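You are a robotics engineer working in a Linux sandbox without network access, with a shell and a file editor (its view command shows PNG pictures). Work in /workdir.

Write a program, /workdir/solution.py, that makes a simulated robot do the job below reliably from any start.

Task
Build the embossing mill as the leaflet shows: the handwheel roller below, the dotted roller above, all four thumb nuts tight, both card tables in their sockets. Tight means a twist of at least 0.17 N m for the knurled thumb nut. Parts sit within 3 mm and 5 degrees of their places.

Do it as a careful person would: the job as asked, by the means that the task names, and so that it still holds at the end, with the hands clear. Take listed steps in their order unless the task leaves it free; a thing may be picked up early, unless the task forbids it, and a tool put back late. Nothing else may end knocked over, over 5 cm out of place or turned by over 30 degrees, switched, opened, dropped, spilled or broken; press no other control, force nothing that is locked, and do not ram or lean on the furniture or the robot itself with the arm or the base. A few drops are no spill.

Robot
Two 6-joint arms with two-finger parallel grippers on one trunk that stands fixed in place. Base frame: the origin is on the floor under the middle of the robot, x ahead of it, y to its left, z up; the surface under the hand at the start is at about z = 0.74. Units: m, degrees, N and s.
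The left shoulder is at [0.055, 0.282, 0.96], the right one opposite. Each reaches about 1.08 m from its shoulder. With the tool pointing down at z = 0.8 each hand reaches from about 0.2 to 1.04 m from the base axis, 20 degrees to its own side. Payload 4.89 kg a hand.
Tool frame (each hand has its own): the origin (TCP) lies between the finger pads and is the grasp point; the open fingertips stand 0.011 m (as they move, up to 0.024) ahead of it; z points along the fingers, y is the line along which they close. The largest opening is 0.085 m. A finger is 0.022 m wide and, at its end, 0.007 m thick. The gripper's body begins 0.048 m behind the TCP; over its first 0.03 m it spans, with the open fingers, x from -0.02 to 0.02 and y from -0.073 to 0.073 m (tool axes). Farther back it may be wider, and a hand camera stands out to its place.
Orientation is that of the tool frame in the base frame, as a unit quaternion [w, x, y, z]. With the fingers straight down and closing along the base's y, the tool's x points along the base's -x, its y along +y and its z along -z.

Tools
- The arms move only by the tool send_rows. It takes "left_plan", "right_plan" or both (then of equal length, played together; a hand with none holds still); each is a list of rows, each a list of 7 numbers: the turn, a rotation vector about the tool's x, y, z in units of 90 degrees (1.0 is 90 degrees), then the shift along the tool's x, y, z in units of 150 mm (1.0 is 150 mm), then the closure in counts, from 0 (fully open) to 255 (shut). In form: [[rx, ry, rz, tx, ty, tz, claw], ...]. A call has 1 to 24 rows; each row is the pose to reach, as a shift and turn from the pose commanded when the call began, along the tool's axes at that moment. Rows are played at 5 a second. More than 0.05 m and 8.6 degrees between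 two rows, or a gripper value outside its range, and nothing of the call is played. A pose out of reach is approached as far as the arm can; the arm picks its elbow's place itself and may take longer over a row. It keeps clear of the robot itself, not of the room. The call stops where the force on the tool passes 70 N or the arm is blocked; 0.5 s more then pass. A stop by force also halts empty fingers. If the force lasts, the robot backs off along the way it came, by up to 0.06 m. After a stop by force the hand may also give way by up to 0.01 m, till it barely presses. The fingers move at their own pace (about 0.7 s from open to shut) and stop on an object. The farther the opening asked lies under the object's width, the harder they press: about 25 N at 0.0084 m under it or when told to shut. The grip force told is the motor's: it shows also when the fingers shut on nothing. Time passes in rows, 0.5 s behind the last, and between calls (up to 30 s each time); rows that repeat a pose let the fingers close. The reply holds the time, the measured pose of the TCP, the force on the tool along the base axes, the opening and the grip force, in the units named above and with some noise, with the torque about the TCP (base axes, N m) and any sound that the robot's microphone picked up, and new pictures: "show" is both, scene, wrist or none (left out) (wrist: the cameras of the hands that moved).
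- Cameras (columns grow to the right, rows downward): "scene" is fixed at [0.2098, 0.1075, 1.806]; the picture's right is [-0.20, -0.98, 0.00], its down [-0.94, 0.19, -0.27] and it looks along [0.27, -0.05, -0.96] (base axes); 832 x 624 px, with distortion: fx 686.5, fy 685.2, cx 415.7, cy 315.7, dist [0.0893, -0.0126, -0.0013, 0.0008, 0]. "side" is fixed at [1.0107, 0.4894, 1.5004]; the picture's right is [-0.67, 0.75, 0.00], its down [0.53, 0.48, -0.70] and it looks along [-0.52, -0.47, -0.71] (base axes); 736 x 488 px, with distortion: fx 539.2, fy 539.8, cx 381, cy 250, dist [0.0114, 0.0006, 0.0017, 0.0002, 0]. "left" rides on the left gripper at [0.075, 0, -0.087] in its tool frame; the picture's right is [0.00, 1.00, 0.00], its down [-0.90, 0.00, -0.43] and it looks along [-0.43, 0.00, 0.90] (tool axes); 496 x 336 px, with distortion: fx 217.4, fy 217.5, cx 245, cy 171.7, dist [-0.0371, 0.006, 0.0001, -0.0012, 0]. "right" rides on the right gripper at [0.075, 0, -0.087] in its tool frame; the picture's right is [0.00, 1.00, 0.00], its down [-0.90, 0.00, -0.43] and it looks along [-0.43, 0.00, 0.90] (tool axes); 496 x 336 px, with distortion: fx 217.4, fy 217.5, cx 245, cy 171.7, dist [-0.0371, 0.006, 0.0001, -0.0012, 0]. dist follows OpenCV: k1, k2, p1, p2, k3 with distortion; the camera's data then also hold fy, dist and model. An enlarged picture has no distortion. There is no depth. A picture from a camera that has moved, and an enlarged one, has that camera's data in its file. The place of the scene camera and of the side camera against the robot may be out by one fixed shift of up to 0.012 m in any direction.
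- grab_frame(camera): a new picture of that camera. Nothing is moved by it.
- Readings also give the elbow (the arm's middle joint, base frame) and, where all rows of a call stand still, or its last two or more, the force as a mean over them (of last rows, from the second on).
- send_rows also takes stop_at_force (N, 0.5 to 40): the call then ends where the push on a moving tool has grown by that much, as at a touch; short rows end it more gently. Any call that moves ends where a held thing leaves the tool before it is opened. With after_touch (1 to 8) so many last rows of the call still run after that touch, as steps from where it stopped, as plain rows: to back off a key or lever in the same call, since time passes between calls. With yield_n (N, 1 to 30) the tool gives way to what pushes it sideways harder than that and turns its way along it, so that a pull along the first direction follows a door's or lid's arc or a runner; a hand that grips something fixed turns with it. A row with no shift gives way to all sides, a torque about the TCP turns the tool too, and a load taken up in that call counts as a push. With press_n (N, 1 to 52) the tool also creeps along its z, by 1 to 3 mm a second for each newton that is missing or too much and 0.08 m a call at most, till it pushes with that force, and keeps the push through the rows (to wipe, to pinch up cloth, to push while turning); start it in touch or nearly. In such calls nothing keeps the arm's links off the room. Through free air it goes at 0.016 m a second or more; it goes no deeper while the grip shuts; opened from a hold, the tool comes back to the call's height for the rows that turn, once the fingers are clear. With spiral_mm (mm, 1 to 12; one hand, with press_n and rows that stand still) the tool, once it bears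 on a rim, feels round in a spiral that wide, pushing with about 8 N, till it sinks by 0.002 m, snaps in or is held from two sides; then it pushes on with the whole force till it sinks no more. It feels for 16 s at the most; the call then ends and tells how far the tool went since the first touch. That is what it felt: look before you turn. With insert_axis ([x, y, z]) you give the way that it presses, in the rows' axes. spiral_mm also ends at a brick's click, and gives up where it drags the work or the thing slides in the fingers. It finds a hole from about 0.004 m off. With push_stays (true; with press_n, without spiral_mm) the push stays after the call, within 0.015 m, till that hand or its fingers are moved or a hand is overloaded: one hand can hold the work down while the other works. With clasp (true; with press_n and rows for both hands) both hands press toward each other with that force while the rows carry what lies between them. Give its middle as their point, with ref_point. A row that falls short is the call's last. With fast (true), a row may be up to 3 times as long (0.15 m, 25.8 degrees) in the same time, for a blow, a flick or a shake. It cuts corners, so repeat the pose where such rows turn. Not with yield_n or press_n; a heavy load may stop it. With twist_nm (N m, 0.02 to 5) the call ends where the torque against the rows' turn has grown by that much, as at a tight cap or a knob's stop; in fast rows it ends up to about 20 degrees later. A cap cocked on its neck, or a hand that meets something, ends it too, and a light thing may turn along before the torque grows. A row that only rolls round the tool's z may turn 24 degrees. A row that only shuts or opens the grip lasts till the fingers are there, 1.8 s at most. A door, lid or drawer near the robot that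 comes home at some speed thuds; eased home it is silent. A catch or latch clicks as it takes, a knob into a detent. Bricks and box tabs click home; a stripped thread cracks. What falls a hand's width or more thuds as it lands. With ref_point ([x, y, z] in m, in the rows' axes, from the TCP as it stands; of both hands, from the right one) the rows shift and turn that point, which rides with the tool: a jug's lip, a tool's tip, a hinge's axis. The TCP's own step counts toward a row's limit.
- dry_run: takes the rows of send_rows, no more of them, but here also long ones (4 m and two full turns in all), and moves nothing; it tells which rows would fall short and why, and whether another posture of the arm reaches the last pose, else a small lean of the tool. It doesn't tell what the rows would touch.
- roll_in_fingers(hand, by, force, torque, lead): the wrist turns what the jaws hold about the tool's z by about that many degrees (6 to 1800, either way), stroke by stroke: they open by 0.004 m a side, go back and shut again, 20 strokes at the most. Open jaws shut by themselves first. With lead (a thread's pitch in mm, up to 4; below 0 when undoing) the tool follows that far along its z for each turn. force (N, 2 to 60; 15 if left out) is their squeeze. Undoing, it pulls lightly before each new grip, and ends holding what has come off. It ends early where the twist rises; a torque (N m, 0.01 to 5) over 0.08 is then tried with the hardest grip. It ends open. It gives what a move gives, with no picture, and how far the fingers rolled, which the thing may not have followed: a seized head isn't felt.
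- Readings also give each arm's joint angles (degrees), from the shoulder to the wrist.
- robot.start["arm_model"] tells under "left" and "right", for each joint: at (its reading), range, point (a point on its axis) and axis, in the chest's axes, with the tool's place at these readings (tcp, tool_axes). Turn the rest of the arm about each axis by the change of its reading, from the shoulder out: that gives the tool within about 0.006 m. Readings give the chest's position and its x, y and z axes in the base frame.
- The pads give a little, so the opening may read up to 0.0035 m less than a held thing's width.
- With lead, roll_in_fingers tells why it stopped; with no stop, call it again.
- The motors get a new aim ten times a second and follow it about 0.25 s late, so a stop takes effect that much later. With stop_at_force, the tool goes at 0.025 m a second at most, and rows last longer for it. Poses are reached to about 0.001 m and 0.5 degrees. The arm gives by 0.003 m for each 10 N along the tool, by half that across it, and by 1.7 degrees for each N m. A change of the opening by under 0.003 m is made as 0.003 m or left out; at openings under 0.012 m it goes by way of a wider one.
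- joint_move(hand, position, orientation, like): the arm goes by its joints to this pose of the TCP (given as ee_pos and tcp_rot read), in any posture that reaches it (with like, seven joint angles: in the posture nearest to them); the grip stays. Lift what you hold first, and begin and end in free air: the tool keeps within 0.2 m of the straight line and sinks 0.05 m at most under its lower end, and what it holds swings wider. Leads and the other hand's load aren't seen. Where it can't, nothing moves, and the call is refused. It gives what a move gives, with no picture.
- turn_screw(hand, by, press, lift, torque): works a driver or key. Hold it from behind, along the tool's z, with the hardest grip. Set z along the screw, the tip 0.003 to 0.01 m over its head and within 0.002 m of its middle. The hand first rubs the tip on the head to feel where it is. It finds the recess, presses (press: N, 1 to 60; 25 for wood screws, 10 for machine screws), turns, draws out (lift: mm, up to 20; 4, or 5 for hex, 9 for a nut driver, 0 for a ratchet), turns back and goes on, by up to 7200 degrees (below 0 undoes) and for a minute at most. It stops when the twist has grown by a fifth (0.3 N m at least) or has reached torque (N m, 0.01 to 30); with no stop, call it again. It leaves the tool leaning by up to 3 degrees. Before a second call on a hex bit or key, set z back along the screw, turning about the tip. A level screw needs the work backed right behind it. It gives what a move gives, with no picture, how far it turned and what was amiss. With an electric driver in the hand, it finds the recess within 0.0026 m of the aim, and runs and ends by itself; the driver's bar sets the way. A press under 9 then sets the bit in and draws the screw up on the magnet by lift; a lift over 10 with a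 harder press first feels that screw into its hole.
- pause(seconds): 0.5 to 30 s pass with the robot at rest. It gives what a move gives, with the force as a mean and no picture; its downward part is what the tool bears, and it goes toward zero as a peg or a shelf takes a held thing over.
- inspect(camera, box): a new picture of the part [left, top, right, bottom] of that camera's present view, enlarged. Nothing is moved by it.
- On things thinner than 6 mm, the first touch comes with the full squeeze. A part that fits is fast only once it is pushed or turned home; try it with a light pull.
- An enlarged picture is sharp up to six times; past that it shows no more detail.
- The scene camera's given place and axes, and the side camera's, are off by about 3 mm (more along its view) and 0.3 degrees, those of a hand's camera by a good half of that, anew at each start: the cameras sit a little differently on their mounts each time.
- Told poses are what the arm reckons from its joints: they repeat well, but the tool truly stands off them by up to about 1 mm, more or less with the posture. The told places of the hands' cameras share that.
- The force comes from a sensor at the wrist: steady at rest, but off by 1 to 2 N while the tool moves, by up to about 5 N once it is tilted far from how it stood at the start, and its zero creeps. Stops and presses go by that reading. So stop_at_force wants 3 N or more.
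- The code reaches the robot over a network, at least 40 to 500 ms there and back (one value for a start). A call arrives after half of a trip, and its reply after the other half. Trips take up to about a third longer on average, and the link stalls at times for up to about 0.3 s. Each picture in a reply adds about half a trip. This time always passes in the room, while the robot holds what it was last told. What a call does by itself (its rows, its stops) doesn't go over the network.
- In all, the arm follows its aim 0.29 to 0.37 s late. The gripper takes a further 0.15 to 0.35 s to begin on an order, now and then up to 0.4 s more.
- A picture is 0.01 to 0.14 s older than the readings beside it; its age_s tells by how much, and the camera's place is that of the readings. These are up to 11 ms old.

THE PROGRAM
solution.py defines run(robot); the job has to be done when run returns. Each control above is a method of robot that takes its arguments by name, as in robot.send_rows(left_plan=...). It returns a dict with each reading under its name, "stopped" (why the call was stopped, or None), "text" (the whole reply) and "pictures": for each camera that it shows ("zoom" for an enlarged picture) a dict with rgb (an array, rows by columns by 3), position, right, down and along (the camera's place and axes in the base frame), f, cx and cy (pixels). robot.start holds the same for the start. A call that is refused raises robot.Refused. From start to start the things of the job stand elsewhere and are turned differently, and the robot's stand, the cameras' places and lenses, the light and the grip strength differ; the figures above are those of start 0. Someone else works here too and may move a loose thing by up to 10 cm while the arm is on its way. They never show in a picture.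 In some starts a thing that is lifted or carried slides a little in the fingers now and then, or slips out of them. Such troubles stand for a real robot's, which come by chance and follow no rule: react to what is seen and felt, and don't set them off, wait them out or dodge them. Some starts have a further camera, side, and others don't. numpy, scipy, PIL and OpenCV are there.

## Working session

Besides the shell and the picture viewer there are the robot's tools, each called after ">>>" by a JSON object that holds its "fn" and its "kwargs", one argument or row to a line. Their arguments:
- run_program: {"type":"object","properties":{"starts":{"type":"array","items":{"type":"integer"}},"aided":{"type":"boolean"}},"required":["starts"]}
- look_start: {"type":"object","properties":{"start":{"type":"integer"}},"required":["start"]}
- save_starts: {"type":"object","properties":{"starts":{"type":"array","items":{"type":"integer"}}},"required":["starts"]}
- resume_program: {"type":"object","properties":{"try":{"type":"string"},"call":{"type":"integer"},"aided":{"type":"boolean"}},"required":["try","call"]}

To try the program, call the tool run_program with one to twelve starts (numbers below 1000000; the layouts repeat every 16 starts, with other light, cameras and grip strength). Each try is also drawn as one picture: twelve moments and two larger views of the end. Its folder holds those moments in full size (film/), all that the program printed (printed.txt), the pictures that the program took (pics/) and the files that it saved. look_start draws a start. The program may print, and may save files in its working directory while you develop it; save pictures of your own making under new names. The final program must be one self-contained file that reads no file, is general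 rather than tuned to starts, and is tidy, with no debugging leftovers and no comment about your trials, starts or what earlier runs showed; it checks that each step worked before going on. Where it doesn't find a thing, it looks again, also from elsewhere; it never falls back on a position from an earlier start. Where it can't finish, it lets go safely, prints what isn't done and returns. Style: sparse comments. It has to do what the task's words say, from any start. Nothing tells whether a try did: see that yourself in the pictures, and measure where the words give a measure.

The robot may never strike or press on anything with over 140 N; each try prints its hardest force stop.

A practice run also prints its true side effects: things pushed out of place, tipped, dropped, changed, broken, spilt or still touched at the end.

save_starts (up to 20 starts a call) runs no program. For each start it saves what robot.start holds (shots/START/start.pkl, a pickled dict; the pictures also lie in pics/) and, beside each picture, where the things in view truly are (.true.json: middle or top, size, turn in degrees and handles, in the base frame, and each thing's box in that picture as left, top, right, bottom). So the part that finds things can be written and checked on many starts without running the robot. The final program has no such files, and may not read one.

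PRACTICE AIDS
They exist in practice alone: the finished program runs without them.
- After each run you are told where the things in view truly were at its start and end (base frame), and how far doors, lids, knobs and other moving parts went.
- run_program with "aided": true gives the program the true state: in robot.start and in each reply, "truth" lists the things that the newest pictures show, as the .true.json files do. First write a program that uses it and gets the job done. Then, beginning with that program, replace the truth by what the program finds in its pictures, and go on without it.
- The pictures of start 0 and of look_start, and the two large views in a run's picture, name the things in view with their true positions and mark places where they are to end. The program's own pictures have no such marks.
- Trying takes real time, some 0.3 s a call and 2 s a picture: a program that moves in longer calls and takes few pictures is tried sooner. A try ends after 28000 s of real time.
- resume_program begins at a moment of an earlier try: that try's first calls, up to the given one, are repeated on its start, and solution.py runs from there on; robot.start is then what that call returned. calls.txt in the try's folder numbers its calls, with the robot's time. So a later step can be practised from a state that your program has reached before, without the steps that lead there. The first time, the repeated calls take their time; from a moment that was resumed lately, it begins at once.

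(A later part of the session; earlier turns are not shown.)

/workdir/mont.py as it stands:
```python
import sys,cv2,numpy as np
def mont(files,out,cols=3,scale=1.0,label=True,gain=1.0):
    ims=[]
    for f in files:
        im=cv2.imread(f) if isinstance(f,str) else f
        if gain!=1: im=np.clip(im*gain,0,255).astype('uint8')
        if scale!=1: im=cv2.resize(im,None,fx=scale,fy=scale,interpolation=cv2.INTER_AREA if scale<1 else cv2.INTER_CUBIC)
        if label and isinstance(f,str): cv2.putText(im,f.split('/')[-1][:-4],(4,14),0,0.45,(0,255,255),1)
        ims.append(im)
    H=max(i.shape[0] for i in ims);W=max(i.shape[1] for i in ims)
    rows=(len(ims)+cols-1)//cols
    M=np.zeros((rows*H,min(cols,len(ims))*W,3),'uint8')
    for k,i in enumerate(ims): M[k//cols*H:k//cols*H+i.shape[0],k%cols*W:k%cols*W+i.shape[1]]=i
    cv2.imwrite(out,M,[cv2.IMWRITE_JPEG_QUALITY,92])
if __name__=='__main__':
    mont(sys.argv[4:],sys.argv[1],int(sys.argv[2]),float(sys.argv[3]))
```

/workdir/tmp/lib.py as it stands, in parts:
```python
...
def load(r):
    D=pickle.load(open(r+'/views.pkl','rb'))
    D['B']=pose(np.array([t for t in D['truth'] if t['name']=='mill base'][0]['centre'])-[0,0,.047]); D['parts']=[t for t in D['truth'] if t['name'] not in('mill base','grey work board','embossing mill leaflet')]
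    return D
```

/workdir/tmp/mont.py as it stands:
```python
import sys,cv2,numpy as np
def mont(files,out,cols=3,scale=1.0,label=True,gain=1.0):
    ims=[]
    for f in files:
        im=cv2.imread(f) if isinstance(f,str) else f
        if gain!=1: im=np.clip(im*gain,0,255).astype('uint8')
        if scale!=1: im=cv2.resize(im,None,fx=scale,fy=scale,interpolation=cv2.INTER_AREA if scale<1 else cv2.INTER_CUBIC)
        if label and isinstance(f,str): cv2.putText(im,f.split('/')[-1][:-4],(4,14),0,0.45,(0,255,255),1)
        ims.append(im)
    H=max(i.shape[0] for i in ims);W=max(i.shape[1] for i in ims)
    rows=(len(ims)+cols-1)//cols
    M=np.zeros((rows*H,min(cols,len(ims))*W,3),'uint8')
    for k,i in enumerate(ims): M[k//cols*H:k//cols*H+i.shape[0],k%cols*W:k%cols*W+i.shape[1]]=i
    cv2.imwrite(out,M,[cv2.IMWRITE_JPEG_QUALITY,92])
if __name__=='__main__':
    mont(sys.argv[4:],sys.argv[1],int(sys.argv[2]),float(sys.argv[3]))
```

View /workdir/runs/032_start420/film.png

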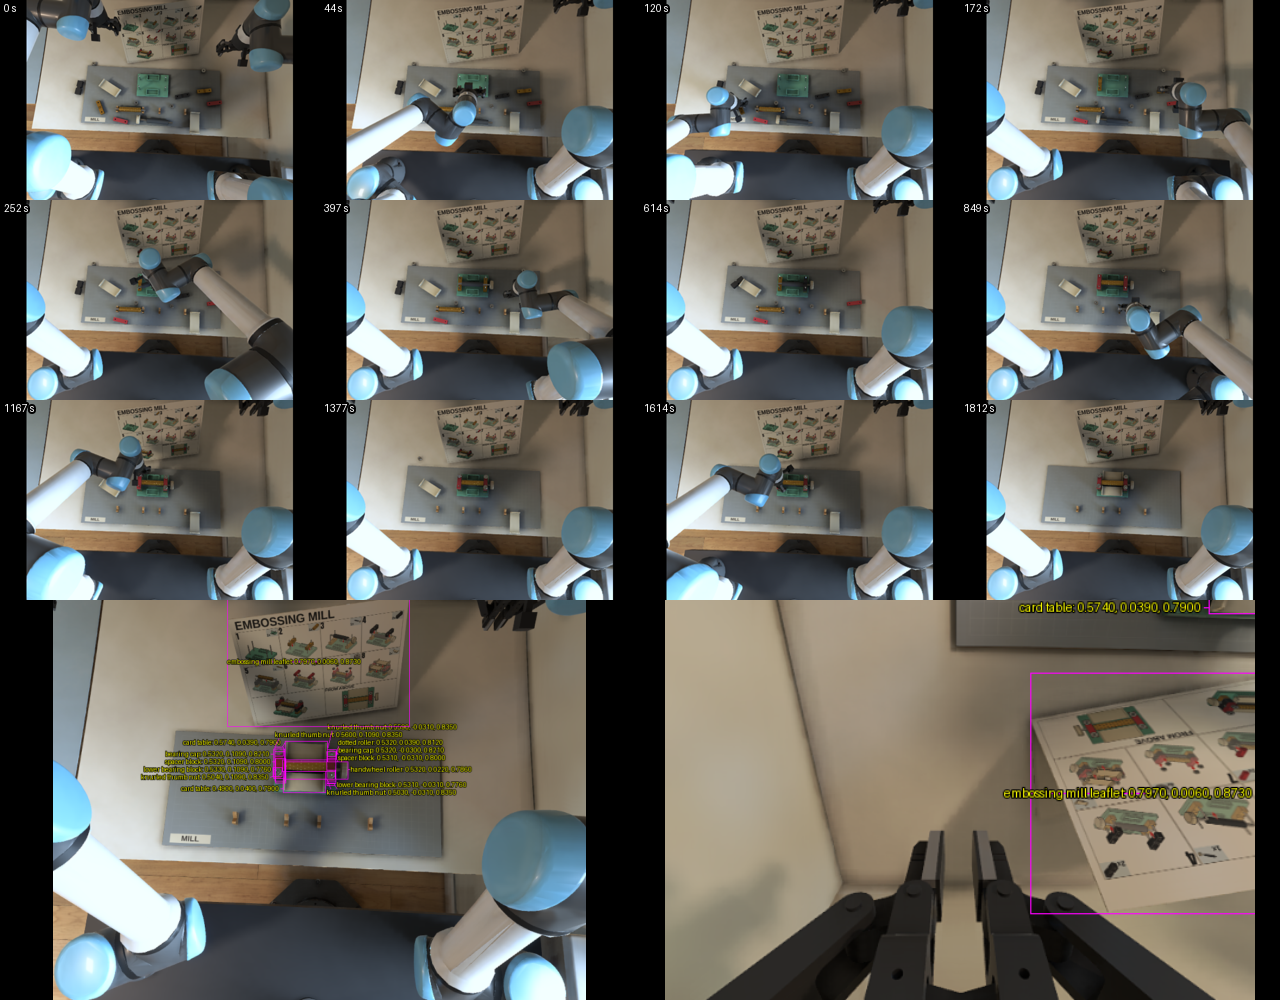

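>>> {"fn": "run_program", "kwargs": {
  "starts": [424,425,426,427,428,429,430,431]
}}

```text
start 424: the program ran to its end; ended at 1308 s after 658 calls; force stops 0; side effects: none; picture: runs/033_start424/film.png
truly, at the start (base frame, m): lower bearing block middle [0.332, 0.101, 0.759], turned 1.0 degrees; lower bearing block middle [0.489, -0.351, 0.75], turned -91.0 degrees; spacer block middle [0.528, 0.401, 0.762], turned 17.0 degrees; spacer block middle [0.618, -0.109, 0.762], turned -174.0 degrees; bearing cap middle [0.652, 0.357, 0.754], turned 139.0 degrees; bearing cap middle [0.459, -0.246, 0.757], turned -166.0 degrees; handwheel roller middle [0.329, -0.134, 0.767], turned -77.0 degrees; dotted roller middle [0.387, 0.155, 0.775], turned -90.0 degrees; card table middle [0.505, 0.282, 0.772], turned 107.0 degrees; card table middle [0.604, -0.282, 0.772], turned 104.0 degrees; knurled thumb nut middle [0.441, 0.184, 0.755], turned -46.0 degrees; knurled thumb nut middle [0.337, 0.202, 0.755], turned 129.0 degrees; knurled thumb nut middle [0.413, 0.044, 0.755], turned -39.0 degrees; knurled thumb nut middle [0.542, -0.215, 0.755], turned -81.0 degrees; mill base middle [0.532, 0.04, 0.796], turned -90.0 degrees; grey work board middle [0.472, 0.04, 0.759], turned -90.0 degrees
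truly, at the end (base frame, m): lower bearing block middle [0.533, 0.11, 0.776], turned 90.0 degrees; lower bearing block middle [0.533, -0.031, 0.776], turned -90.0 degrees; spacer block middle [0.533, 0.109, 0.8], turned 90.0 degrees; spacer block middle [0.533, -0.031, 0.8], turned 91.0 degrees; bearing cap middle [0.533, 0.109, 0.821], turned 90.0 degrees; bearing cap middle [0.532, -0.03, 0.821], turned 90.0 degrees; handwheel roller middle [0.533, 0.024, 0.786], turned -90.0 degrees; dotted roller middle [0.533, 0.039, 0.812], turned -90.0 degrees; card table middle [0.491, 0.039, 0.79], turned 90.0 degrees; card table middle [0.574, 0.04, 0.79], turned 90.0 degrees; knurled thumb nut middle [0.561, 0.109, 0.835], turned -57.0 degrees; knurled thumb nut middle [0.505, 0.109, 0.835], turned 105.0 degrees; knurled thumb nut middle [0.561, -0.031, 0.835], turned -55.0 degrees; knurled thumb nut middle [0.505, -0.031, 0.835], turned -89.0 degrees; embossing mill leaflet middle [0.789, -0.037, 0.873], turned -88.0 degrees
the bearing cap has slid in the fingers; trying again
all parts are fitted and the nuts are tight

start 425: the program ran to its end; ended at 4348 s after 1742 calls; force stops 0; side effects: none; picture: runs/033_start425/film.png
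truly, at the start (base frame, m): lower bearing block middle [0.387, 0.298, 0.759], turned 26.0 degrees; lower bearing block middle [0.528, -0.256, 0.759], turned 85.0 degrees; spacer block middle [0.236, 0.146, 0.753], turned -4.0 degrees; spacer block middle [0.452, -0.227, 0.762], turned -13.0 degrees; bearing cap middle [0.516, 0.163, 0.757], turned 17.0 degrees; bearing cap middle [0.27, -0.226, 0.757], turned 162.0 degrees; handwheel roller middle [0.337, -0.141, 0.775], turned -90.0 degrees; dotted roller middle [0.337, 0.105, 0.775], turned -90.0 degrees; card table middle [0.58, 0.346, 0.772], turned 93.0 degrees; card table middle [0.565, -0.354, 0.772], turned 126.0 degrees; knurled thumb nut middle [0.6, 0.252, 0.746], turned 178.0 degrees; knurled thumb nut middle [0.48, 0.256, 0.755], turned -26.0 degrees; knurled thumb nut middle [0.372, -0.343, 0.755], turned -32.0 degrees; knurled thumb nut middle [0.57, -0.049, 0.755], turned 0.0 degrees; embossing mill leaflet middle [0.748, -0.027, 0.873], turned -83.0 degrees; mill base middle [0.482, -0.01, 0.796], turned -90.0 degrees
truly, at the end (base frame, m): 
stopped in row 5 (right hand): the held thing left the tool; the commanded pose is now the measured one; trying again
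stopped in row 5 (left hand): the held thing left the tool; the commanded pose is now the measured one; trying again
stopped in row 5 (left hand): the held thing left the tool; the commanded pose is now the measured one; trying again
there is no way to take the thumb nut; trying again
the thumb nut isn't where it seemed to be; trying again
there is no way to take the thumb nut; trying again
the thumb nut has moved; trying again
there is no way to take the thumb nut; trying again
there is no way to take the thumb nut; trying again
the thumb nut isn't where it seemed to be; trying again
there is no way to take the thumb nut; trying again
there is no way to take the thumb nut; trying again
the thumb nut has moved; trying again
the thumb nut isn't where it seemed to be; trying again
the thumb nut isn't where it seemed to be; trying again
the thumb nut isn't where it seemed to be; trying again
the thumb nut has moved; trying again
the thumb nut isn't where it seemed to be; trying again
the thumb nut isn't where it seemed to be; trying again
the thumb nut isn't where it seemed to be; trying again
the thumb nut has moved; trying again
the thumb nut isn't where it seemed to be; trying again
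the thumb nut isn't where it seemed to be; trying again
the thumb nut isn't where it seemed to be; trying again
the thumb nut isn't where it seemed to be; trying again
the thumb nut isn't where it seemed to be; trying again
the thumb nut isn't where it seemed to be; trying again
stopped: the thumb nut couldn't be fitted
not done: thumb nut, card table, card table

start 426: the program ran to its end; ended at 1344 s after 663 calls; force stops 0; side effects: none; picture: runs/033_start426/film.png
truly, at the start (base frame, m): lower bearing block middle [0.252, 0.135, 0.758], turned -135.0 degrees; lower bearing block middle [0.41, -0.21, 0.759], turned -2.0 degrees; spacer block middle [0.351, 0.303, 0.762], turned 68.0 degrees; spacer block middle [0.253, -0.135, 0.762], turned -49.0 degrees; bearing cap middle [0.577, 0.281, 0.757], turned -82.0 degrees; bearing cap middle [0.482, -0.166, 0.757], turned -63.0 degrees; handwheel roller middle [0.337, -0.091, 0.775], turned -90.0 degrees; dotted roller middle [0.337, 0.155, 0.775], turned -90.0 degrees; card table middle [0.564, 0.388, 0.772], turned -18.0 degrees; card table middle [0.526, -0.352, 0.77], turned -52.0 degrees; knurled thumb nut middle [0.444, -0.076, 0.755], turned 97.0 degrees; knurled thumb nut middle [0.406, 0.225, 0.755], turned -92.0 degrees; knurled thumb nut middle [0.343, -0.251, 0.755], turned -57.0 degrees; knurled thumb nut middle [0.382, 0.082, 0.755], turned -98.0 degrees; embossing mill leaflet middle [0.706, -0.021, 0.873], turned -92.0 degrees; mill base middle [0.482, 0.04, 0.796], turned -90.0 degrees
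truly, at the end (base frame, m): lower bearing block middle [0.482, 0.11, 0.776], turned -90.0 degrees; lower bearing block middle [0.482, -0.03, 0.776], turned -90.0 degrees; spacer block middle [0.482, 0.11, 0.8], turned -90.0 degrees; spacer block middle [0.482, -0.029, 0.8], turned -90.0 degrees; bearing cap middle [0.482, 0.11, 0.821], turned -90.0 degrees; bearing cap middle [0.482, -0.03, 0.821], turned -89.0 degrees; handwheel roller middle [0.482, 0.024, 0.786], turned -90.0 degrees; dotted roller middle [0.482, 0.04, 0.812], turned 90.0 degrees; card table middle [0.524, 0.04, 0.79], turned -90.0 degrees; card table middle [0.44, 0.04, 0.79], turned -90.0 degrees; knurled thumb nut middle [0.51, -0.03, 0.835], turned 28.0 degrees; knurled thumb nut middle [0.51, 0.11, 0.835], turned -105.0 degrees; knurled thumb nut middle [0.454, -0.03, 0.835], turned -85.0 degrees; knurled thumb nut middle [0.454, 0.11, 0.835], turned -119.0 degrees; embossing mill leaflet middle [0.706, -0.021, 0.873], turned -92.0 degrees
no bearing cap is to be seen; trying again
all parts are fitted and the nuts are tight

start 427: the program ran to its end; ended at 1563 s after 794 calls; force stops 0; side effects: none; picture: runs/033_start427/film.png
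truly, at the start (base frame, m): lower bearing block middle [0.452, 0.295, 0.759], turned -90.0 degrees; lower bearing block middle [0.456, -0.324, 0.759], turned -174.0 degrees; spacer block middle [0.554, 0.244, 0.762], turned -135.0 degrees; spacer block middle [0.489, -0.179, 0.762], turned -41.0 degrees; bearing cap middle [0.376, 0.343, 0.757], turned -15.0 degrees; bearing cap middle [0.36, -0.239, 0.757], turned 93.0 degrees; handwheel roller middle [0.337, -0.091, 0.775], turned -90.0 degrees; dotted roller middle [0.337, 0.155, 0.775], turned -90.0 degrees; card table middle [0.512, 0.412, 0.772], turned 116.0 degrees; card table middle [0.604, -0.294, 0.769], turned 147.0 degrees; knurled thumb nut middle [0.469, 0.25, 0.755], turned 39.0 degrees; knurled thumb nut middle [0.281, 0.118, 0.755], turned -129.0 degrees; knurled thumb nut middle [0.325, 0.043, 0.755], turned -2.0 degrees; knurled thumb nut middle [0.265, -0.069, 0.755], turned 176.0 degrees; embossing mill leaflet middle [0.728, 0.112, 0.873], turned -87.0 degrees; mill base middle [0.482, 0.04, 0.796], turned -90.0 degrees
truly, at the end (base frame, m): lower bearing block middle [0.479, 0.109, 0.776], turned -90.0 degrees; lower bearing block middle [0.482, -0.031, 0.776], turned -89.0 degrees; spacer block middle [0.482, -0.03, 0.8], turned 91.0 degrees; spacer block middle [0.48, 0.109, 0.8], turned 91.0 degrees; bearing cap middle [0.48, 0.11, 0.821], turned -89.0 degrees; bearing cap middle [0.482, -0.031, 0.821], turned 91.0 degrees; handwheel roller middle [0.481, 0.022, 0.786], turned -89.0 degrees; dotted roller middle [0.481, 0.039, 0.812], turned 91.0 degrees; card table middle [0.523, 0.04, 0.79], turned 91.0 degrees; card table middle [0.439, 0.038, 0.79], turned 90.0 degrees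; knurled thumb nut middle [0.508, 0.11, 0.835], turned 35.0 degrees; knurled thumb nut middle [0.452, 0.109, 0.835], turned -81.0 degrees; knurled thumb nut middle [0.454, -0.031, 0.835], turned -43.0 degrees; knurled thumb nut middle [0.51, -0.03, 0.835], turned 169.0 degrees
the spacer block isn't on its place; trying again
the spacer block has moved; trying again
stopped in row 5 (right hand): the held thing left the tool; the commanded pose is now the measured one; trying again
stopped in row 4 (left hand): the held thing left the tool; the commanded pose is now the measured one; trying again
all parts are fitted and the nuts are tight

start 428: the program ran to its end; ended at 1423 s after 635 calls; force stops 0; side effects: none; picture: runs/033_start428/film.png
truly, at the start (base frame, m): lower bearing block middle [0.571, 0.205, 0.759], turned -179.0 degrees; lower bearing block middle [0.46, -0.18, 0.759], turned 173.0 degrees; spacer block middle [0.275, -0.017, 0.75], turned 9.0 degrees; spacer block middle [0.515, -0.188, 0.762], turned 26.0 degrees; bearing cap middle [0.502, 0.24, 0.757], turned -90.0 degrees; bearing cap middle [0.436, -0.284, 0.757], turned 104.0 degrees; handwheel roller middle [0.33, 0.199, 0.767], turned 90.0 degrees; dotted roller middle [0.387, 0.155, 0.775], turned -90.0 degrees; card table middle [0.6, 0.353, 0.772], turned -117.0 degrees; card table middle [0.328, -0.154, 0.772], turned -44.0 degrees; knurled thumb nut middle [0.446, 0.336, 0.755], turned -37.0 degrees; knurled thumb nut middle [0.43, 0.23, 0.755], turned 150.0 degrees; knurled thumb nut middle [0.387, -0.041, 0.755], turned 91.0 degrees; knurled thumb nut middle [0.632, -0.234, 0.755], turned -96.0 degrees; embossing mill leaflet middle [0.772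, 0.106, 0.873], turned -87.0 degrees; mill base middle [0.532, 0.04, 0.796], turned -90.0 degrees
truly, at the end (base frame, m): lower bearing block middle [0.531, 0.111, 0.776], turned -90.0 degrees; lower bearing block middle [0.532, -0.03, 0.776], turned 90.0 degrees; spacer block middle [0.532, 0.111, 0.8], turned -90.0 degrees; spacer block middle [0.532, -0.03, 0.8], turned -90.0 degrees; bearing cap middle [0.532, 0.111, 0.821], turned -90.0 degrees; bearing cap middle [0.532, -0.03, 0.821], turned 90.0 degrees; handwheel roller middle [0.532, 0.026, 0.786], turned -90.0 degrees; dotted roller middle [0.532, 0.04, 0.812], turned -90.0 degrees; card table middle [0.574, 0.041, 0.79], turned -90.0 degrees; card table middle [0.49, 0.041, 0.79], turned -91.0 degrees; knurled thumb nut middle [0.504, 0.111, 0.835], turned -63.0 degrees; knurled thumb nut middle [0.56, 0.111, 0.835], turned 133.0 degrees; knurled thumb nut middle [0.504, -0.029, 0.835], turned 128.0 degrees; knurled thumb nut middle [0.56, -0.029, 0.835], turned -112.0 degrees
no thumb nut is to be seen; trying again
all parts are fitted and the nuts are tight

start 429: the program ran to its end; ended at 1504 s after 673 calls; force stops 0; side effects: none; picture: runs/033_start429/film.png
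truly, at the start (base frame, m): lower bearing block middle [0.782, 0.309, 0.759], turned -100.0 degrees; lower bearing block middle [0.543, -0.249, 0.759], turned -131.0 degrees; spacer block middle [0.55, 0.348, 0.762], turned 178.0 degrees; spacer block middle [0.692, 0.157, 0.762], turned 90.0 degrees; bearing cap middle [0.48, 0.245, 0.757], turned -167.0 degrees; bearing cap middle [0.635, -0.186, 0.757], turned -142.0 degrees; handwheel roller middle [0.537, -0.091, 0.775], turned -90.0 degrees; dotted roller middle [0.537, 0.155, 0.775], turned -90.0 degrees; card table middle [0.77, 0.429, 0.771], turned -102.0 degrees; card table middle [0.61, -0.382, 0.76], turned -31.0 degrees; knurled thumb nut middle [0.779, 0.167, 0.755], turned -73.0 degrees; knurled thumb nut middle [0.659, 0.434, 0.746], turned 117.0 degrees; knurled thumb nut middle [0.778, 0.008, 0.755], turned -93.0 degrees; knurled thumb nut middle [0.446, -0.122, 0.751], turned 93.0 degrees; mill base middle [0.682, 0.04, 0.796], turned -90.0 degrees; grey work board middle [0.622, 0.04, 0.759], turned -90.0 degrees
truly, at the end (base frame, m): lower bearing block middle [0.682, 0.111, 0.776], turned -90.0 degrees; lower bearing block middle [0.682, -0.029, 0.776], turned -90.0 degrees; spacer block middle [0.682, -0.029, 0.8], turned 90.0 degrees; spacer block middle [0.682, 0.111, 0.8], turned 90.0 degrees; bearing cap middle [0.681, 0.111, 0.821], turned -90.0 degrees; bearing cap middle [0.682, -0.028, 0.821], turned -90.0 degrees; handwheel roller middle [0.682, 0.025, 0.786], turned -90.0 degrees; dotted roller middle [0.682, 0.042, 0.812], turned -90.0 degrees; card table middle [0.64, 0.042, 0.79], turned -90.0 degrees; card table middle [0.724, 0.041, 0.79], turned -90.0 degrees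; knurled thumb nut middle [0.71, 0.111, 0.835], turned -111.0 degrees; knurled thumb nut middle [0.654, 0.111, 0.835], turned 22.0 degrees; knurled thumb nut middle [0.654, -0.029, 0.835], turned -107.0 degrees; knurled thumb nut middle [0.71, -0.029, 0.835], turned -46.0 degrees; embossing mill leaflet middle [0.915, -0.04, 0.873], turned -91.0 degrees
the spacer block has moved; trying again
stopped in row 4 (left hand): the held thing left the tool; the commanded pose is now the measured one; trying again
all parts are fitted and the nuts are tight

start 430: the program ran to its end; ended at 1370 s after 593 calls; force stops 0; side effects: none; picture: runs/033_start430/film.png
truly, at the start (base frame, m): lower bearing block middle [0.412, 0.274, 0.759], turned 86.0 degrees; lower bearing block middle [0.365, -0.268, 0.759], turned -146.0 degrees; spacer block middle [0.51, 0.201, 0.762], turned -52.0 degrees; spacer block middle [0.429, -0.123, 0.762], turned -46.0 degrees; bearing cap middle [0.463, 0.448, 0.75], turned -149.0 degrees; bearing cap middle [0.338, 0.049, 0.757], turned -88.0 degrees; handwheel roller middle [0.337, -0.091, 0.775], turned -90.0 degrees; dotted roller middle [0.337, 0.155, 0.775], turned -90.0 degrees; card table middle [0.497, 0.365, 0.772], turned 0.0 degrees; card table middle [0.489, -0.261, 0.772], turned 36.0 degrees; knurled thumb nut middle [0.601, 0.363, 0.746], turned -136.0 degrees; knurled thumb nut middle [0.38, 0.352, 0.755], turned -45.0 degrees; knurled thumb nut middle [0.381, 0.135, 0.755], turned -136.0 degrees; knurled thumb nut middle [0.577, -0.126, 0.755], turned -115.0 degrees; embossing mill leaflet middle [0.744, 0.062, 0.873], turned -88.0 degrees; mill base middle [0.482, 0.04, 0.796], turned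 -90.0 degrees
truly, at the end (base frame, m): lower bearing block middle [0.481, 0.111, 0.776], turned 91.0 degrees; lower bearing block middle [0.482, -0.03, 0.776], turned -90.0 degrees; spacer block middle [0.481, 0.111, 0.8], turned 90.0 degrees; spacer block middle [0.482, -0.029, 0.8], turned -90.0 degrees; bearing cap middle [0.481, 0.111, 0.821], turned 91.0 degrees; bearing cap middle [0.481, -0.029, 0.821], turned -90.0 degrees; handwheel roller middle [0.481, 0.025, 0.786], turned -90.0 degrees; dotted roller middle [0.481, 0.041, 0.812], turned 90.0 degrees; card table middle [0.439, 0.04, 0.79], turned -90.0 degrees; card table middle [0.523, 0.041, 0.79], turned 90.0 degrees; knurled thumb nut middle [0.509, 0.111, 0.835], turned -129.0 degrees; knurled thumb nut middle [0.453, 0.11, 0.835], turned -53.0 degrees; knurled thumb nut middle [0.51, -0.029, 0.835], turned -143.0 degrees; knurled thumb nut middle [0.454, -0.03, 0.835], turned -124.0 degrees
all parts are fitted and the nuts are tight

start 431: the program ran to its end; ended at 1347 s after 718 calls; force stops 0; side effects: none; picture: runs/033_start431/film.png
truly, at the start (base frame, m): lower bearing block middle [0.523, 0.242, 0.759], turned 69.0 degrees; lower bearing block middle [0.676, -0.339, 0.759], turned 0.0 degrees; spacer block middle [0.428, 0.272, 0.762], turned 90.0 degrees; spacer block middle [0.552, -0.105, 0.762], turned -90.0 degrees; bearing cap middle [0.374, 0.139, 0.757], turned 26.0 degrees; bearing cap middle [0.468, -0.28, 0.757], turned 119.0 degrees; handwheel roller middle [0.437, -0.091, 0.775], turned -90.0 degrees; dotted roller middle [0.437, 0.155, 0.775], turned -90.0 degrees; card table middle [0.624, 0.416, 0.772], turned 125.0 degrees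; card table middle [0.557, -0.282, 0.772], turned -79.0 degrees; knurled thumb nut middle [0.602, 0.237, 0.755], turned -144.0 degrees; knurled thumb nut middle [0.619, 0.302, 0.755], turned 12.0 degrees; knurled thumb nut middle [0.505, -0.193, 0.755], turned 58.0 degrees; knurled thumb nut middle [0.422, -0.219, 0.755], turned -177.0 degrees; mill base middle [0.582, 0.04, 0.796], turned -90.0 degrees; grey work board middle [0.522, 0.04, 0.759], turned -90.0 degrees
truly, at the end (base frame, m): lower bearing block middle [0.582, 0.11, 0.776], turned 90.0 degrees; lower bearing block middle [0.581, -0.03, 0.776], turned 90.0 degrees; spacer block middle [0.582, 0.111, 0.8], turned -90.0 degrees; spacer block middle [0.582, -0.03, 0.8], turned -90.0 degrees; bearing cap middle [0.582, 0.111, 0.821], turned 90.0 degrees; bearing cap middle [0.581, -0.03, 0.821], turned 89.0 degrees; handwheel roller middle [0.582, 0.025, 0.786], turned -90.0 degrees; dotted roller middle [0.582, 0.041, 0.812], turned 90.0 degrees; card table middle [0.624, 0.04, 0.79], turned 89.0 degrees; card table middle [0.54, 0.04, 0.79], turned -90.0 degrees; knurled thumb nut middle [0.554, 0.11, 0.835], turned -156.0 degrees; knurled thumb nut middle [0.61, 0.11, 0.835], turned -22.0 degrees; knurled thumb nut middle [0.609, -0.03, 0.835], turned 61.0 degrees; knurled thumb nut middle [0.553, -0.03, 0.835], turned 174.0 degrees
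stopped in row 5 (left hand): the held thing left the tool; the commanded pose is now the measured one; trying again
stopped in row 5 (left hand): the held thing left the tool; the commanded pose is now the measured one; trying again
stopped in row 4 (right hand): the held thing left the tool; the commanded pose is now the measured one; trying again
all parts are fitted and the nuts are tight
```

```bash
cd /workdir; cmp solution.py runs/033_start425/solution.py; ls runs/033_start425/film; ls runs/033_start425/pics | wc -l; grep -n "left the tool" runs/033_start425/calls.txt | cut -c1-260 | head; head -5 runs/033_start425/calls.txt | cut -c1-260; grep -c "left the tool" runs/03[23]_start*/printed.txt
```

```text
00_0s.png
01_48s.png
02_191s.png
03_376s.png
04_596s.png
05_910s.png
06_1452s.png
07_1818s.png
08_2280s.png
09_2815s.png
10_3870s.png
11_4348s.png
1834
1 0.2 s inspect
2 0.7 s inspect
3 4.9 s send_rows
4 5.1 s dry_run
5 8.7 s send_rows
runs/032_start416/printed.txt:2
runs/032_start417/printed.txt:2
runs/032_start418/printed.txt:0
runs/032_start419/printed.txt:2
runs/032_start420/printed.txt:3
runs/032_start421/printed.txt:0
runs/032_start422/printed.txt:1
runs/032_start423/printed.txt:0
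runs/033_start424/printed.txt:0
runs/033_start425/printed.txt:3
runs/033_start426/printed.txt:0
runs/033_start427/printed.txt:2
runs/033_start428/printed.txt:0
runs/033_start429/printed.txt:1
runs/033_start430/printed.txt:0
runs/033_start431/printed.txt:3
```

View /workdir/runs/033_start425/film.png

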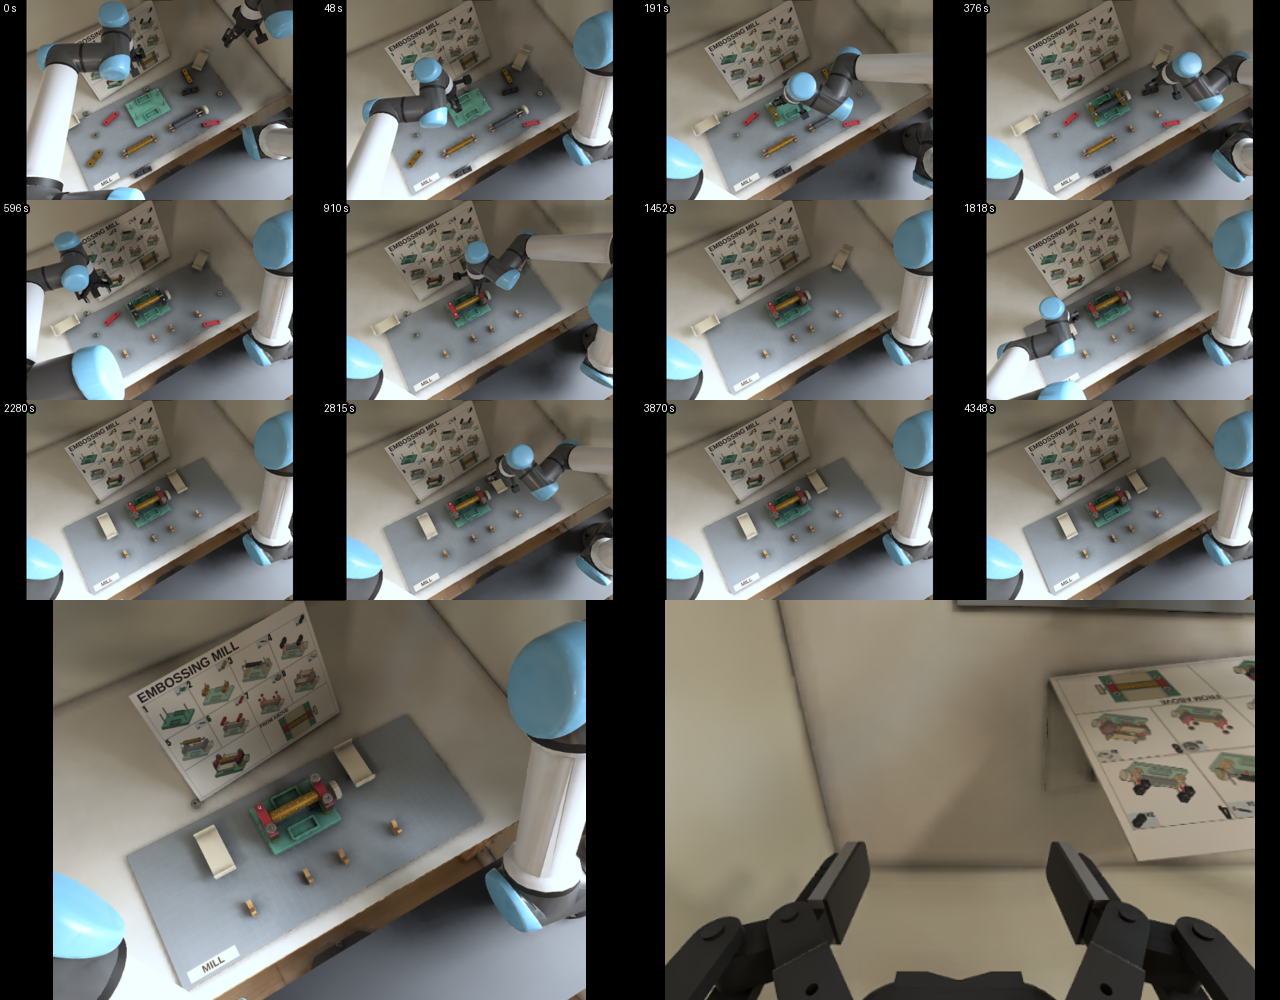

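```bash
cd /workdir && awk '$2>=1180 && $2<=1470' runs/033_start425/calls.txt | awk '{printf "%s:%s:%s  ", $1,$2,$4} END{print ""}' | fold -w 200 | head -40; ls runs/033_start425/pics | grep png | sed -n '1,4p;380,470p' | tr '\n' ' '; cat runs/033_start425/pics/$(ls runs/033_start425/pics | grep json | sed -n 400p) | head -c 700
```

```text
555:1180.2:send_rows  556:1180.4:inspect  557:1180.8:inspect  558:1181.3:inspect  559:1181.8:inspect  560:1182.1:inspect  561:1182.4:inspect  562:1182.7:inspect  563:1182.9:inspect  564:1183.2:inspect
  565:1183.5:inspect  566:1183.8:inspect  567:1205.4:dry_run  568:1208.8:send_rows  569:1209.0:inspect  570:1211.1:send_rows  571:1211.3:inspect  572:1245.2:send_rows  573:1245.5:dry_run  574:1248.9:s
end_rows  575:1249.0:inspect  576:1249.3:inspect  577:1251.5:send_rows  578:1251.7:inspect  579:1251.9:inspect  580:1282.5:send_rows  581:1282.7:inspect  582:1283.1:inspect  583:1283.5:inspect  584:12
84.0:inspect  585:1284.3:inspect  586:1284.6:inspect  587:1284.8:inspect  588:1285.1:inspect  589:1285.4:inspect  590:1285.7:inspect  591:1286.0:inspect  592:1306.0:dry_run  593:1309.2:send_rows  594:
1309.4:inspect  595:1309.7:inspect  596:1310.0:inspect  597:1310.3:inspect  598:1310.6:dry_run  599:1313.0:send_rows  600:1313.2:inspect  601:1313.5:inspect  602:1313.8:inspect  603:1314.0:inspect  60
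4:1316.8:send_rows  605:1317.0:dry_run  606:1320.7:send_rows  607:1320.8:inspect  608:1321.1:inspect  609:1321.6:inspect  610:1321.9:inspect  611:1322.2:dry_run  612:1324.8:send_rows  613:1325.0:inspe
ct  614:1325.2:inspect  615:1325.5:inspect  616:1325.8:inspect  617:1358.7:send_rows  618:1358.9:dry_run  619:1362.2:send_rows  620:1362.3:inspect  621:1364.5:send_rows  622:1364.7:inspect  623:1398.1
:send_rows  624:1398.4:dry_run  625:1402.8:send_rows  626:1403.0:inspect  627:1405.1:send_rows  628:1405.3:inspect  629:1417.2:dry_run  630:1419.2:send_rows  631:1419.4:inspect  632:1419.7:inspect  63
3:1421.8:send_rows  634:1422.0:inspect  635:1422.3:inspect  636:1452.4:send_rows  637:1452.6:inspect  638:1453.0:inspect  639:1453.4:inspect  640:1453.9:inspect  641:1454.2:inspect  642:1454.5:inspect
  643:1454.8:inspect  644:1455.1:inspect  645:1455.3:inspect  646:1455.6:inspect  647:1455.9:inspect  
000_left.png 000_right.png 000_scene.png 000_side.png 1501_zoom.png 1502_zoom.png 1505_zoom.png 1507_zoom.png 1511_zoom.png 1515_zoom.png 1516_zoom.png 1518_zoom.png 1519_zoom.png 1521_zoom.png 1522_zoom.png 1523_zoom.png 1524_zoom.png 1525_zoom.png 1526_zoom.png 1527_zoom.png 1528_zoom.png 1529_zoom.png 1530_zoom.png 1531_zoom.png 1534_zoom.png 1535_zoom.png 1536_zoom.png 1537_zoom.png 1540_zoom.png 1541_zoom.png 1542_zoom.png 1543_zoom.png 1547_zoom.png 1548_zoom.png 1549_zoom.png 154_zoom.png 1551_zoom.png 1554_zoom.png 1555_zoom.png 1556_zoom.png 1557_zoom.png 1561_zoom.png 1563_zoom.png 1566_zoom.png 1567_zoom.png 1569_zoom.png 1570_zoom.png 1572_zoom.png 1573_zoom.png 1574_zoom.png 1575_zoom.png 1576_zoom.png 1577_zoom.png 1578_zoom.png 1579_zoom.png 157_zoom.png 1580_zoom.png 1581_zoom.png 1582_zoom.png 1585_zoom.png 1586_zoom.png 1587_zoom.png 1588_zoom.png 1591_zoom.png 1592_zoom.png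 1593_zoom.png 1594_zoom.png 1598_zoom.png 1599_zoom.png 159_zoom.png 1600_zoom.png 1601_zoom.png 1604_zoom.png 1605_zoom.png 1606_zoom.png 1607_zoom.png 1610_zoom.png 1612_zoom.png 1615_zoom.png 1616_zoom.png 1618_zoom.png 1619_zoom.png 1622_zoom.png 1623_zoom.png 1624_zoom.png 1625_zoom.png 1626_zoom.png 1627_zoom.png 1628_zoom.png 1629_zoom.png 1630_zoom.png 1631_zoom.png 1632_zoom.png 1635_zoom.png 1636_zoom.png {"position": [0.4161, 0.0906, 1.2206], "right": [-0.001, 1.0, 0.0001], "down": [0.9725, 0.001, 0.2328], "along": [0.2328, 0.0004, -0.9725], "f": 554.5, "cx": 369.3, "cy": 449.9, "age_s": 0.12}
```

```bash
cd /workdir && awk '$2>=960 && $2<=1182' runs/033_start425/calls.txt | awk '{printf "%s:%s:%s ", $1,$2,substr($4,1,4)} END{print ""}' | fold -w 200 | head -30; F=$(for n in $(seq 500 566); do ls runs/033_start425/pics/${n}_*.png 2>/dev/null; done); echo $F | wc -w; python3 tmp/mont.py tmp/m425.png 7 0.25 $F; python3 -c "
from PIL import Image; print(Image.open('tmp/m425.png').size)"
```

```text
462:962.7:send 463:962.9:dry_ 464:966.0:send 465:966.1:insp 466:968.4:send 467:968.6:insp 468:971.6:dry_ 469:973.3:send 470:975.3:send 471:975.5:insp 472:978.7:send 473:980.1:send 474:982.0:send 475:9
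83.8:send 476:985.8:send 477:986.0:insp 478:986.5:insp 479:987.9:send 480:988.1:insp 481:988.6:insp 482:990.0:send 483:993.2:send 484:994.6:send 485:996.2:send 486:997.4:send 487:997.6:insp 488:1000.2
:send 489:1001.2:send 490:1003.2:send 491:1004.6:send 492:1008.0:send 493:1009.5:send 494:1012.9:send 495:1014.3:send 496:1017.7:send 497:1019.1:send 498:1022.5:send 499:1024.2:send 500:1027.6:send 50
1:1029.0:send 502:1032.4:send 503:1033.8:send 504:1037.2:send 505:1038.7:send 506:1042.1:send 507:1043.5:send 508:1046.9:send 509:1048.3:send 510:1051.7:send 511:1053.4:send 512:1057.2:send 513:1058.6
:send 514:1062.0:send 515:1063.4:send 516:1066.8:send 517:1068.2:send 518:1071.7:send 519:1073.1:send 520:1075.1:send 521:1076.5:send 522:1078.3:send 523:1079.7:send 524:1080.8:send 525:1082.3:send 52
6:1083.3:send 527:1084.7:send 528:1088.7:send 529:1089.9:send 530:1091.5:send 531:1092.8:send 532:1092.9:insp 533:1093.6:dry_ 534:1096.2:send 535:1096.4:insp 536:1098.5:send 537:1098.7:insp 538:1127.4
:dry_ 539:1131.2:send 540:1133.3:send 541:1133.4:insp 542:1136.7:send 543:1138.3:send 544:1140.1:send 545:1141.8:send 546:1143.2:send 547:1144.8:send 548:1145.0:dry_ 549:1147.4:send 550:1147.6:insp 55
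1:1147.9:insp 552:1150.0:send 553:1150.2:insp 554:1150.5:insp 555:1180.2:send 556:1180.4:insp 557:1180.8:insp 558:1181.3:insp 559:1181.8:insp 
9
(868, 166)
```

View /workdir/tmp/m425.png

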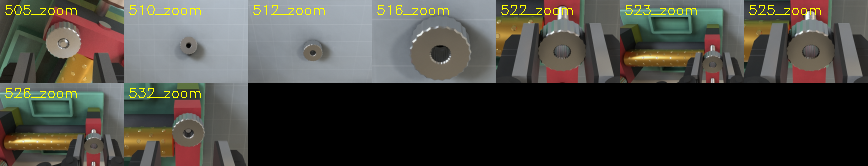

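```bash
cd /workdir && F=$(for n in $(seq 560 625); do ls runs/033_start425/pics/${n}_*.png 2>/dev/null; done); echo $F | wc -w; python3 tmp/mont.py tmp/m425.png 7 0.4 $F; for f in $F; do python3 -c "
import json,sys
d=json.load(open('${f%.png}.json')); print('$(basename $f)', d['position'], d['f'])"; done | head -24
```

```text
23
579_zoom.png [0.4185, -0.006, 0.981] 969.5
582_zoom.png [0.5979, 0.2741, 0.9975] 740.3
584_zoom.png [0.5976, 0.1263, 0.9648] 834.9
589_zoom.png [0.5505, 0.2638, 0.9085] 1796.3
598_zoom.png [0.5046, -0.0102, 1.0578] 340.8
599_zoom.png [0.5047, -0.0099, 1.0579] 339.6
601_zoom.png [0.3474, -0.0107, 1.0226] 363.1
602_zoom.png [0.3475, -0.0107, 1.0226] 363.4
604_zoom.png [0.1215, 0.1184, 1.815] 757.1
605_zoom.png [0.1215, 0.1184, 1.815] 2215.8
606_zoom.png [0.1215, 0.1184, 1.815] 2354.2
607_zoom.png [0.1215, 0.1184, 1.815] 1997.4
608_zoom.png [0.1215, 0.1184, 1.815] 1841.6
609_zoom.png [0.1215, 0.1184, 1.815] 1704.9
610_zoom.png [0.1215, 0.1184, 1.815] 2279.4
611_zoom.png [0.1215, 0.1184, 1.815] 2301.7
612_zoom.png [0.1215, 0.1184, 1.815] 2115.4
613_zoom.png [0.1215, 0.1184, 1.815] 1951.7
614_zoom.png [0.1215, 0.1184, 1.815] 1809.9
618_zoom.png [0.6241, 0.208, 1.0451] 889.3
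620_zoom.png [0.6265, 0.0327, 1.0071] 1015.3
624_zoom.png [0.5031, -0.0089, 1.0567] 337.3
625_zoom.png [0.5032, -0.0091, 1.0568] 337.9
```

View /workdir/tmp/m425.png

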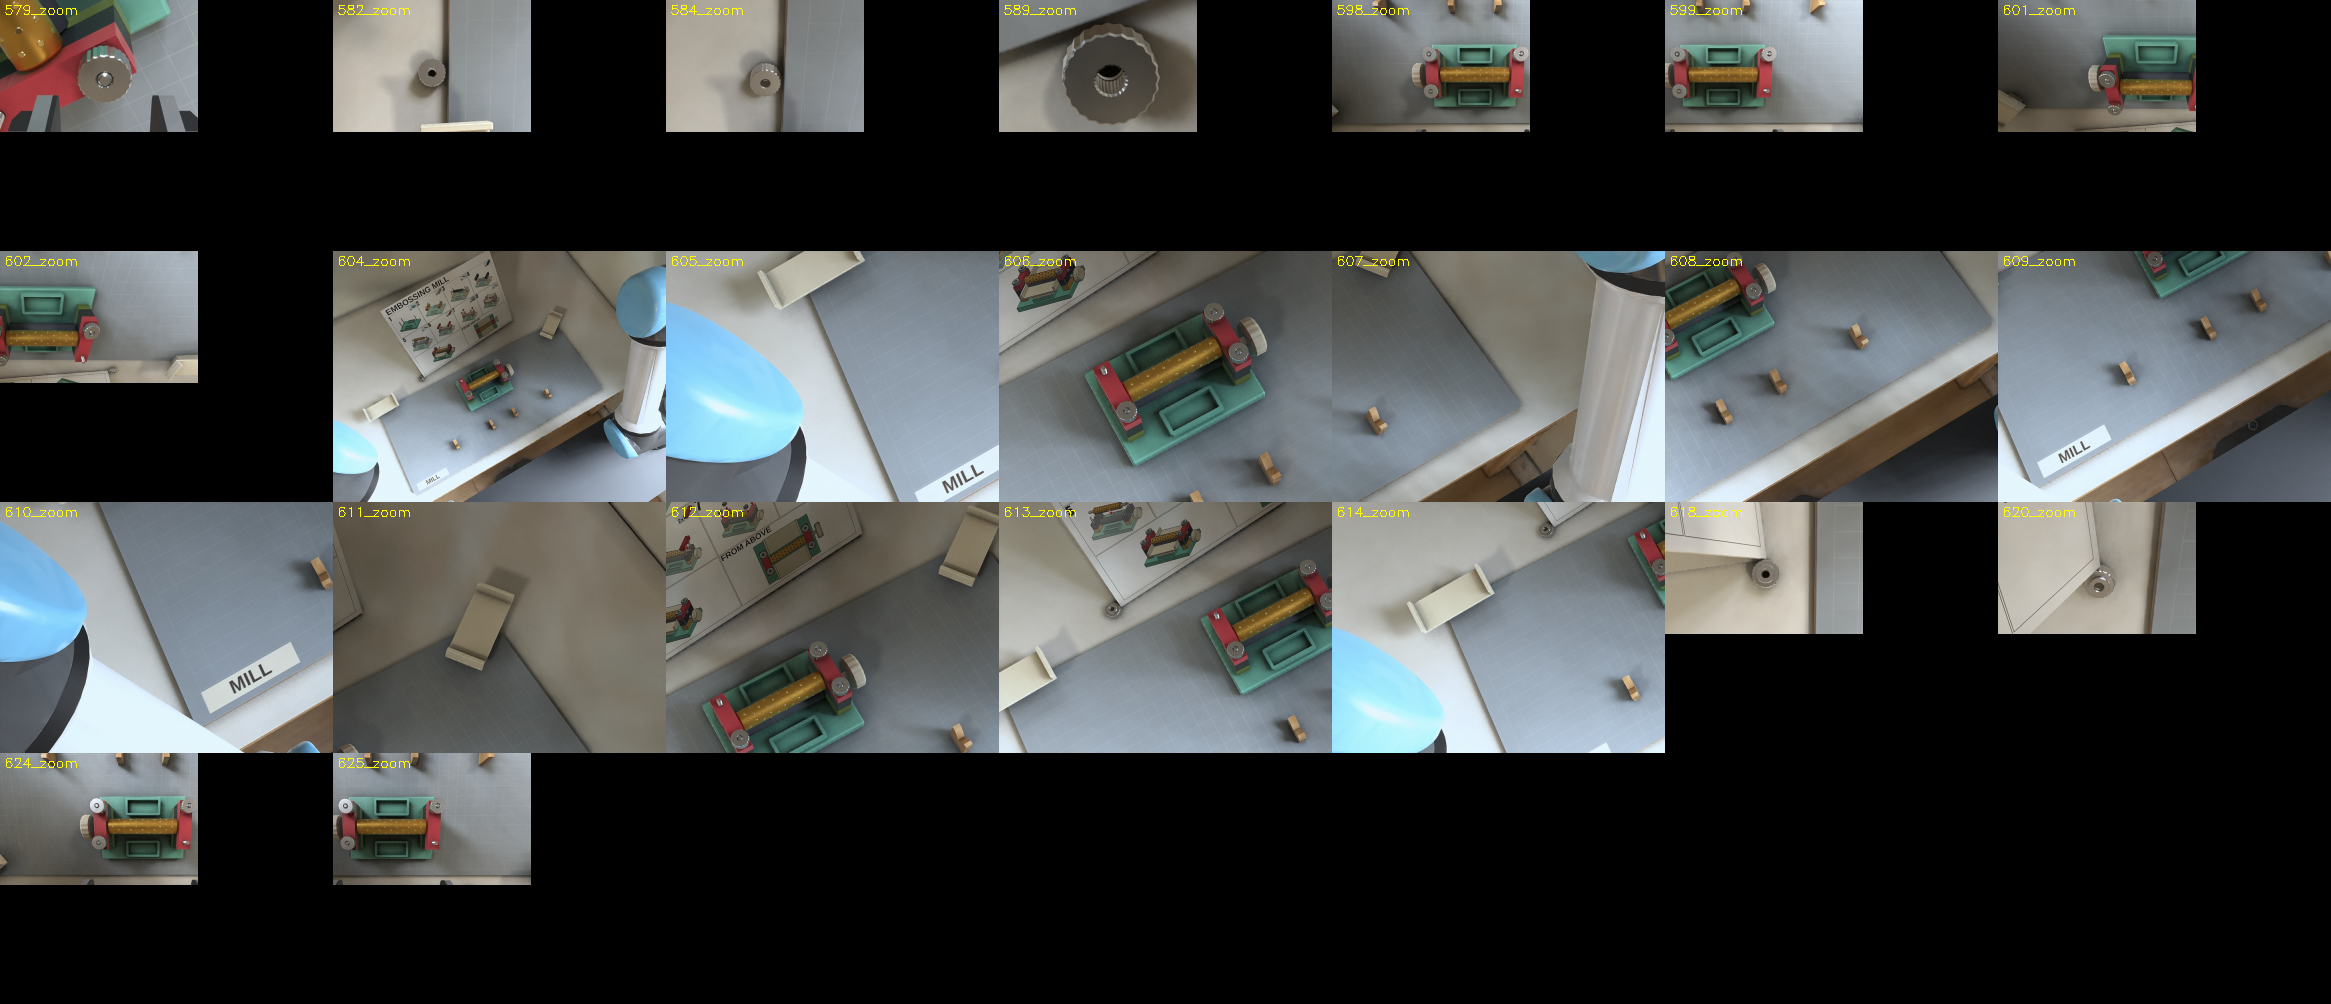

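```bash
cd /workdir && cmp solution.py runs/033_start431/solution.py && cmp solution.py runs/032_start416/solution.py && echo "same file as tried"; grep -nE "^(import|from) " solution.py; grep -nE "open\(|np\.load|pickle|imwrite|imread|truth|DBG|\.save\(" solution.py | head; grep -niE "#.*(start [0-9]|trial|earlier run|debug|todo)" solution.py | head; grep -nE "TIGHT|twist_nm" solution.py | head; cat runs/03[23]_start*/printed.txt | grep -c "left the tool"
```

```text
same file as tried
2:import functools
3:import itertools
4:from collections import namedtuple
6:import cv2
7:import numpy as np
8:from scipy import ndimage
9:from scipy.linalg import block_diag
10:from scipy.spatial.distance import cdist
11:from scipy.spatial.transform import Rotation
1279:TABLE_TOP, PITCH, SEATED, TIGHT = 0.74, MM, 0.15, 0.18
1609:            if arm.stroke(width, 295, sink=sink, twist_nm=SEATED) and arm.stroke(width, 110, pace=5, twist_nm=TIGHT):
19
```

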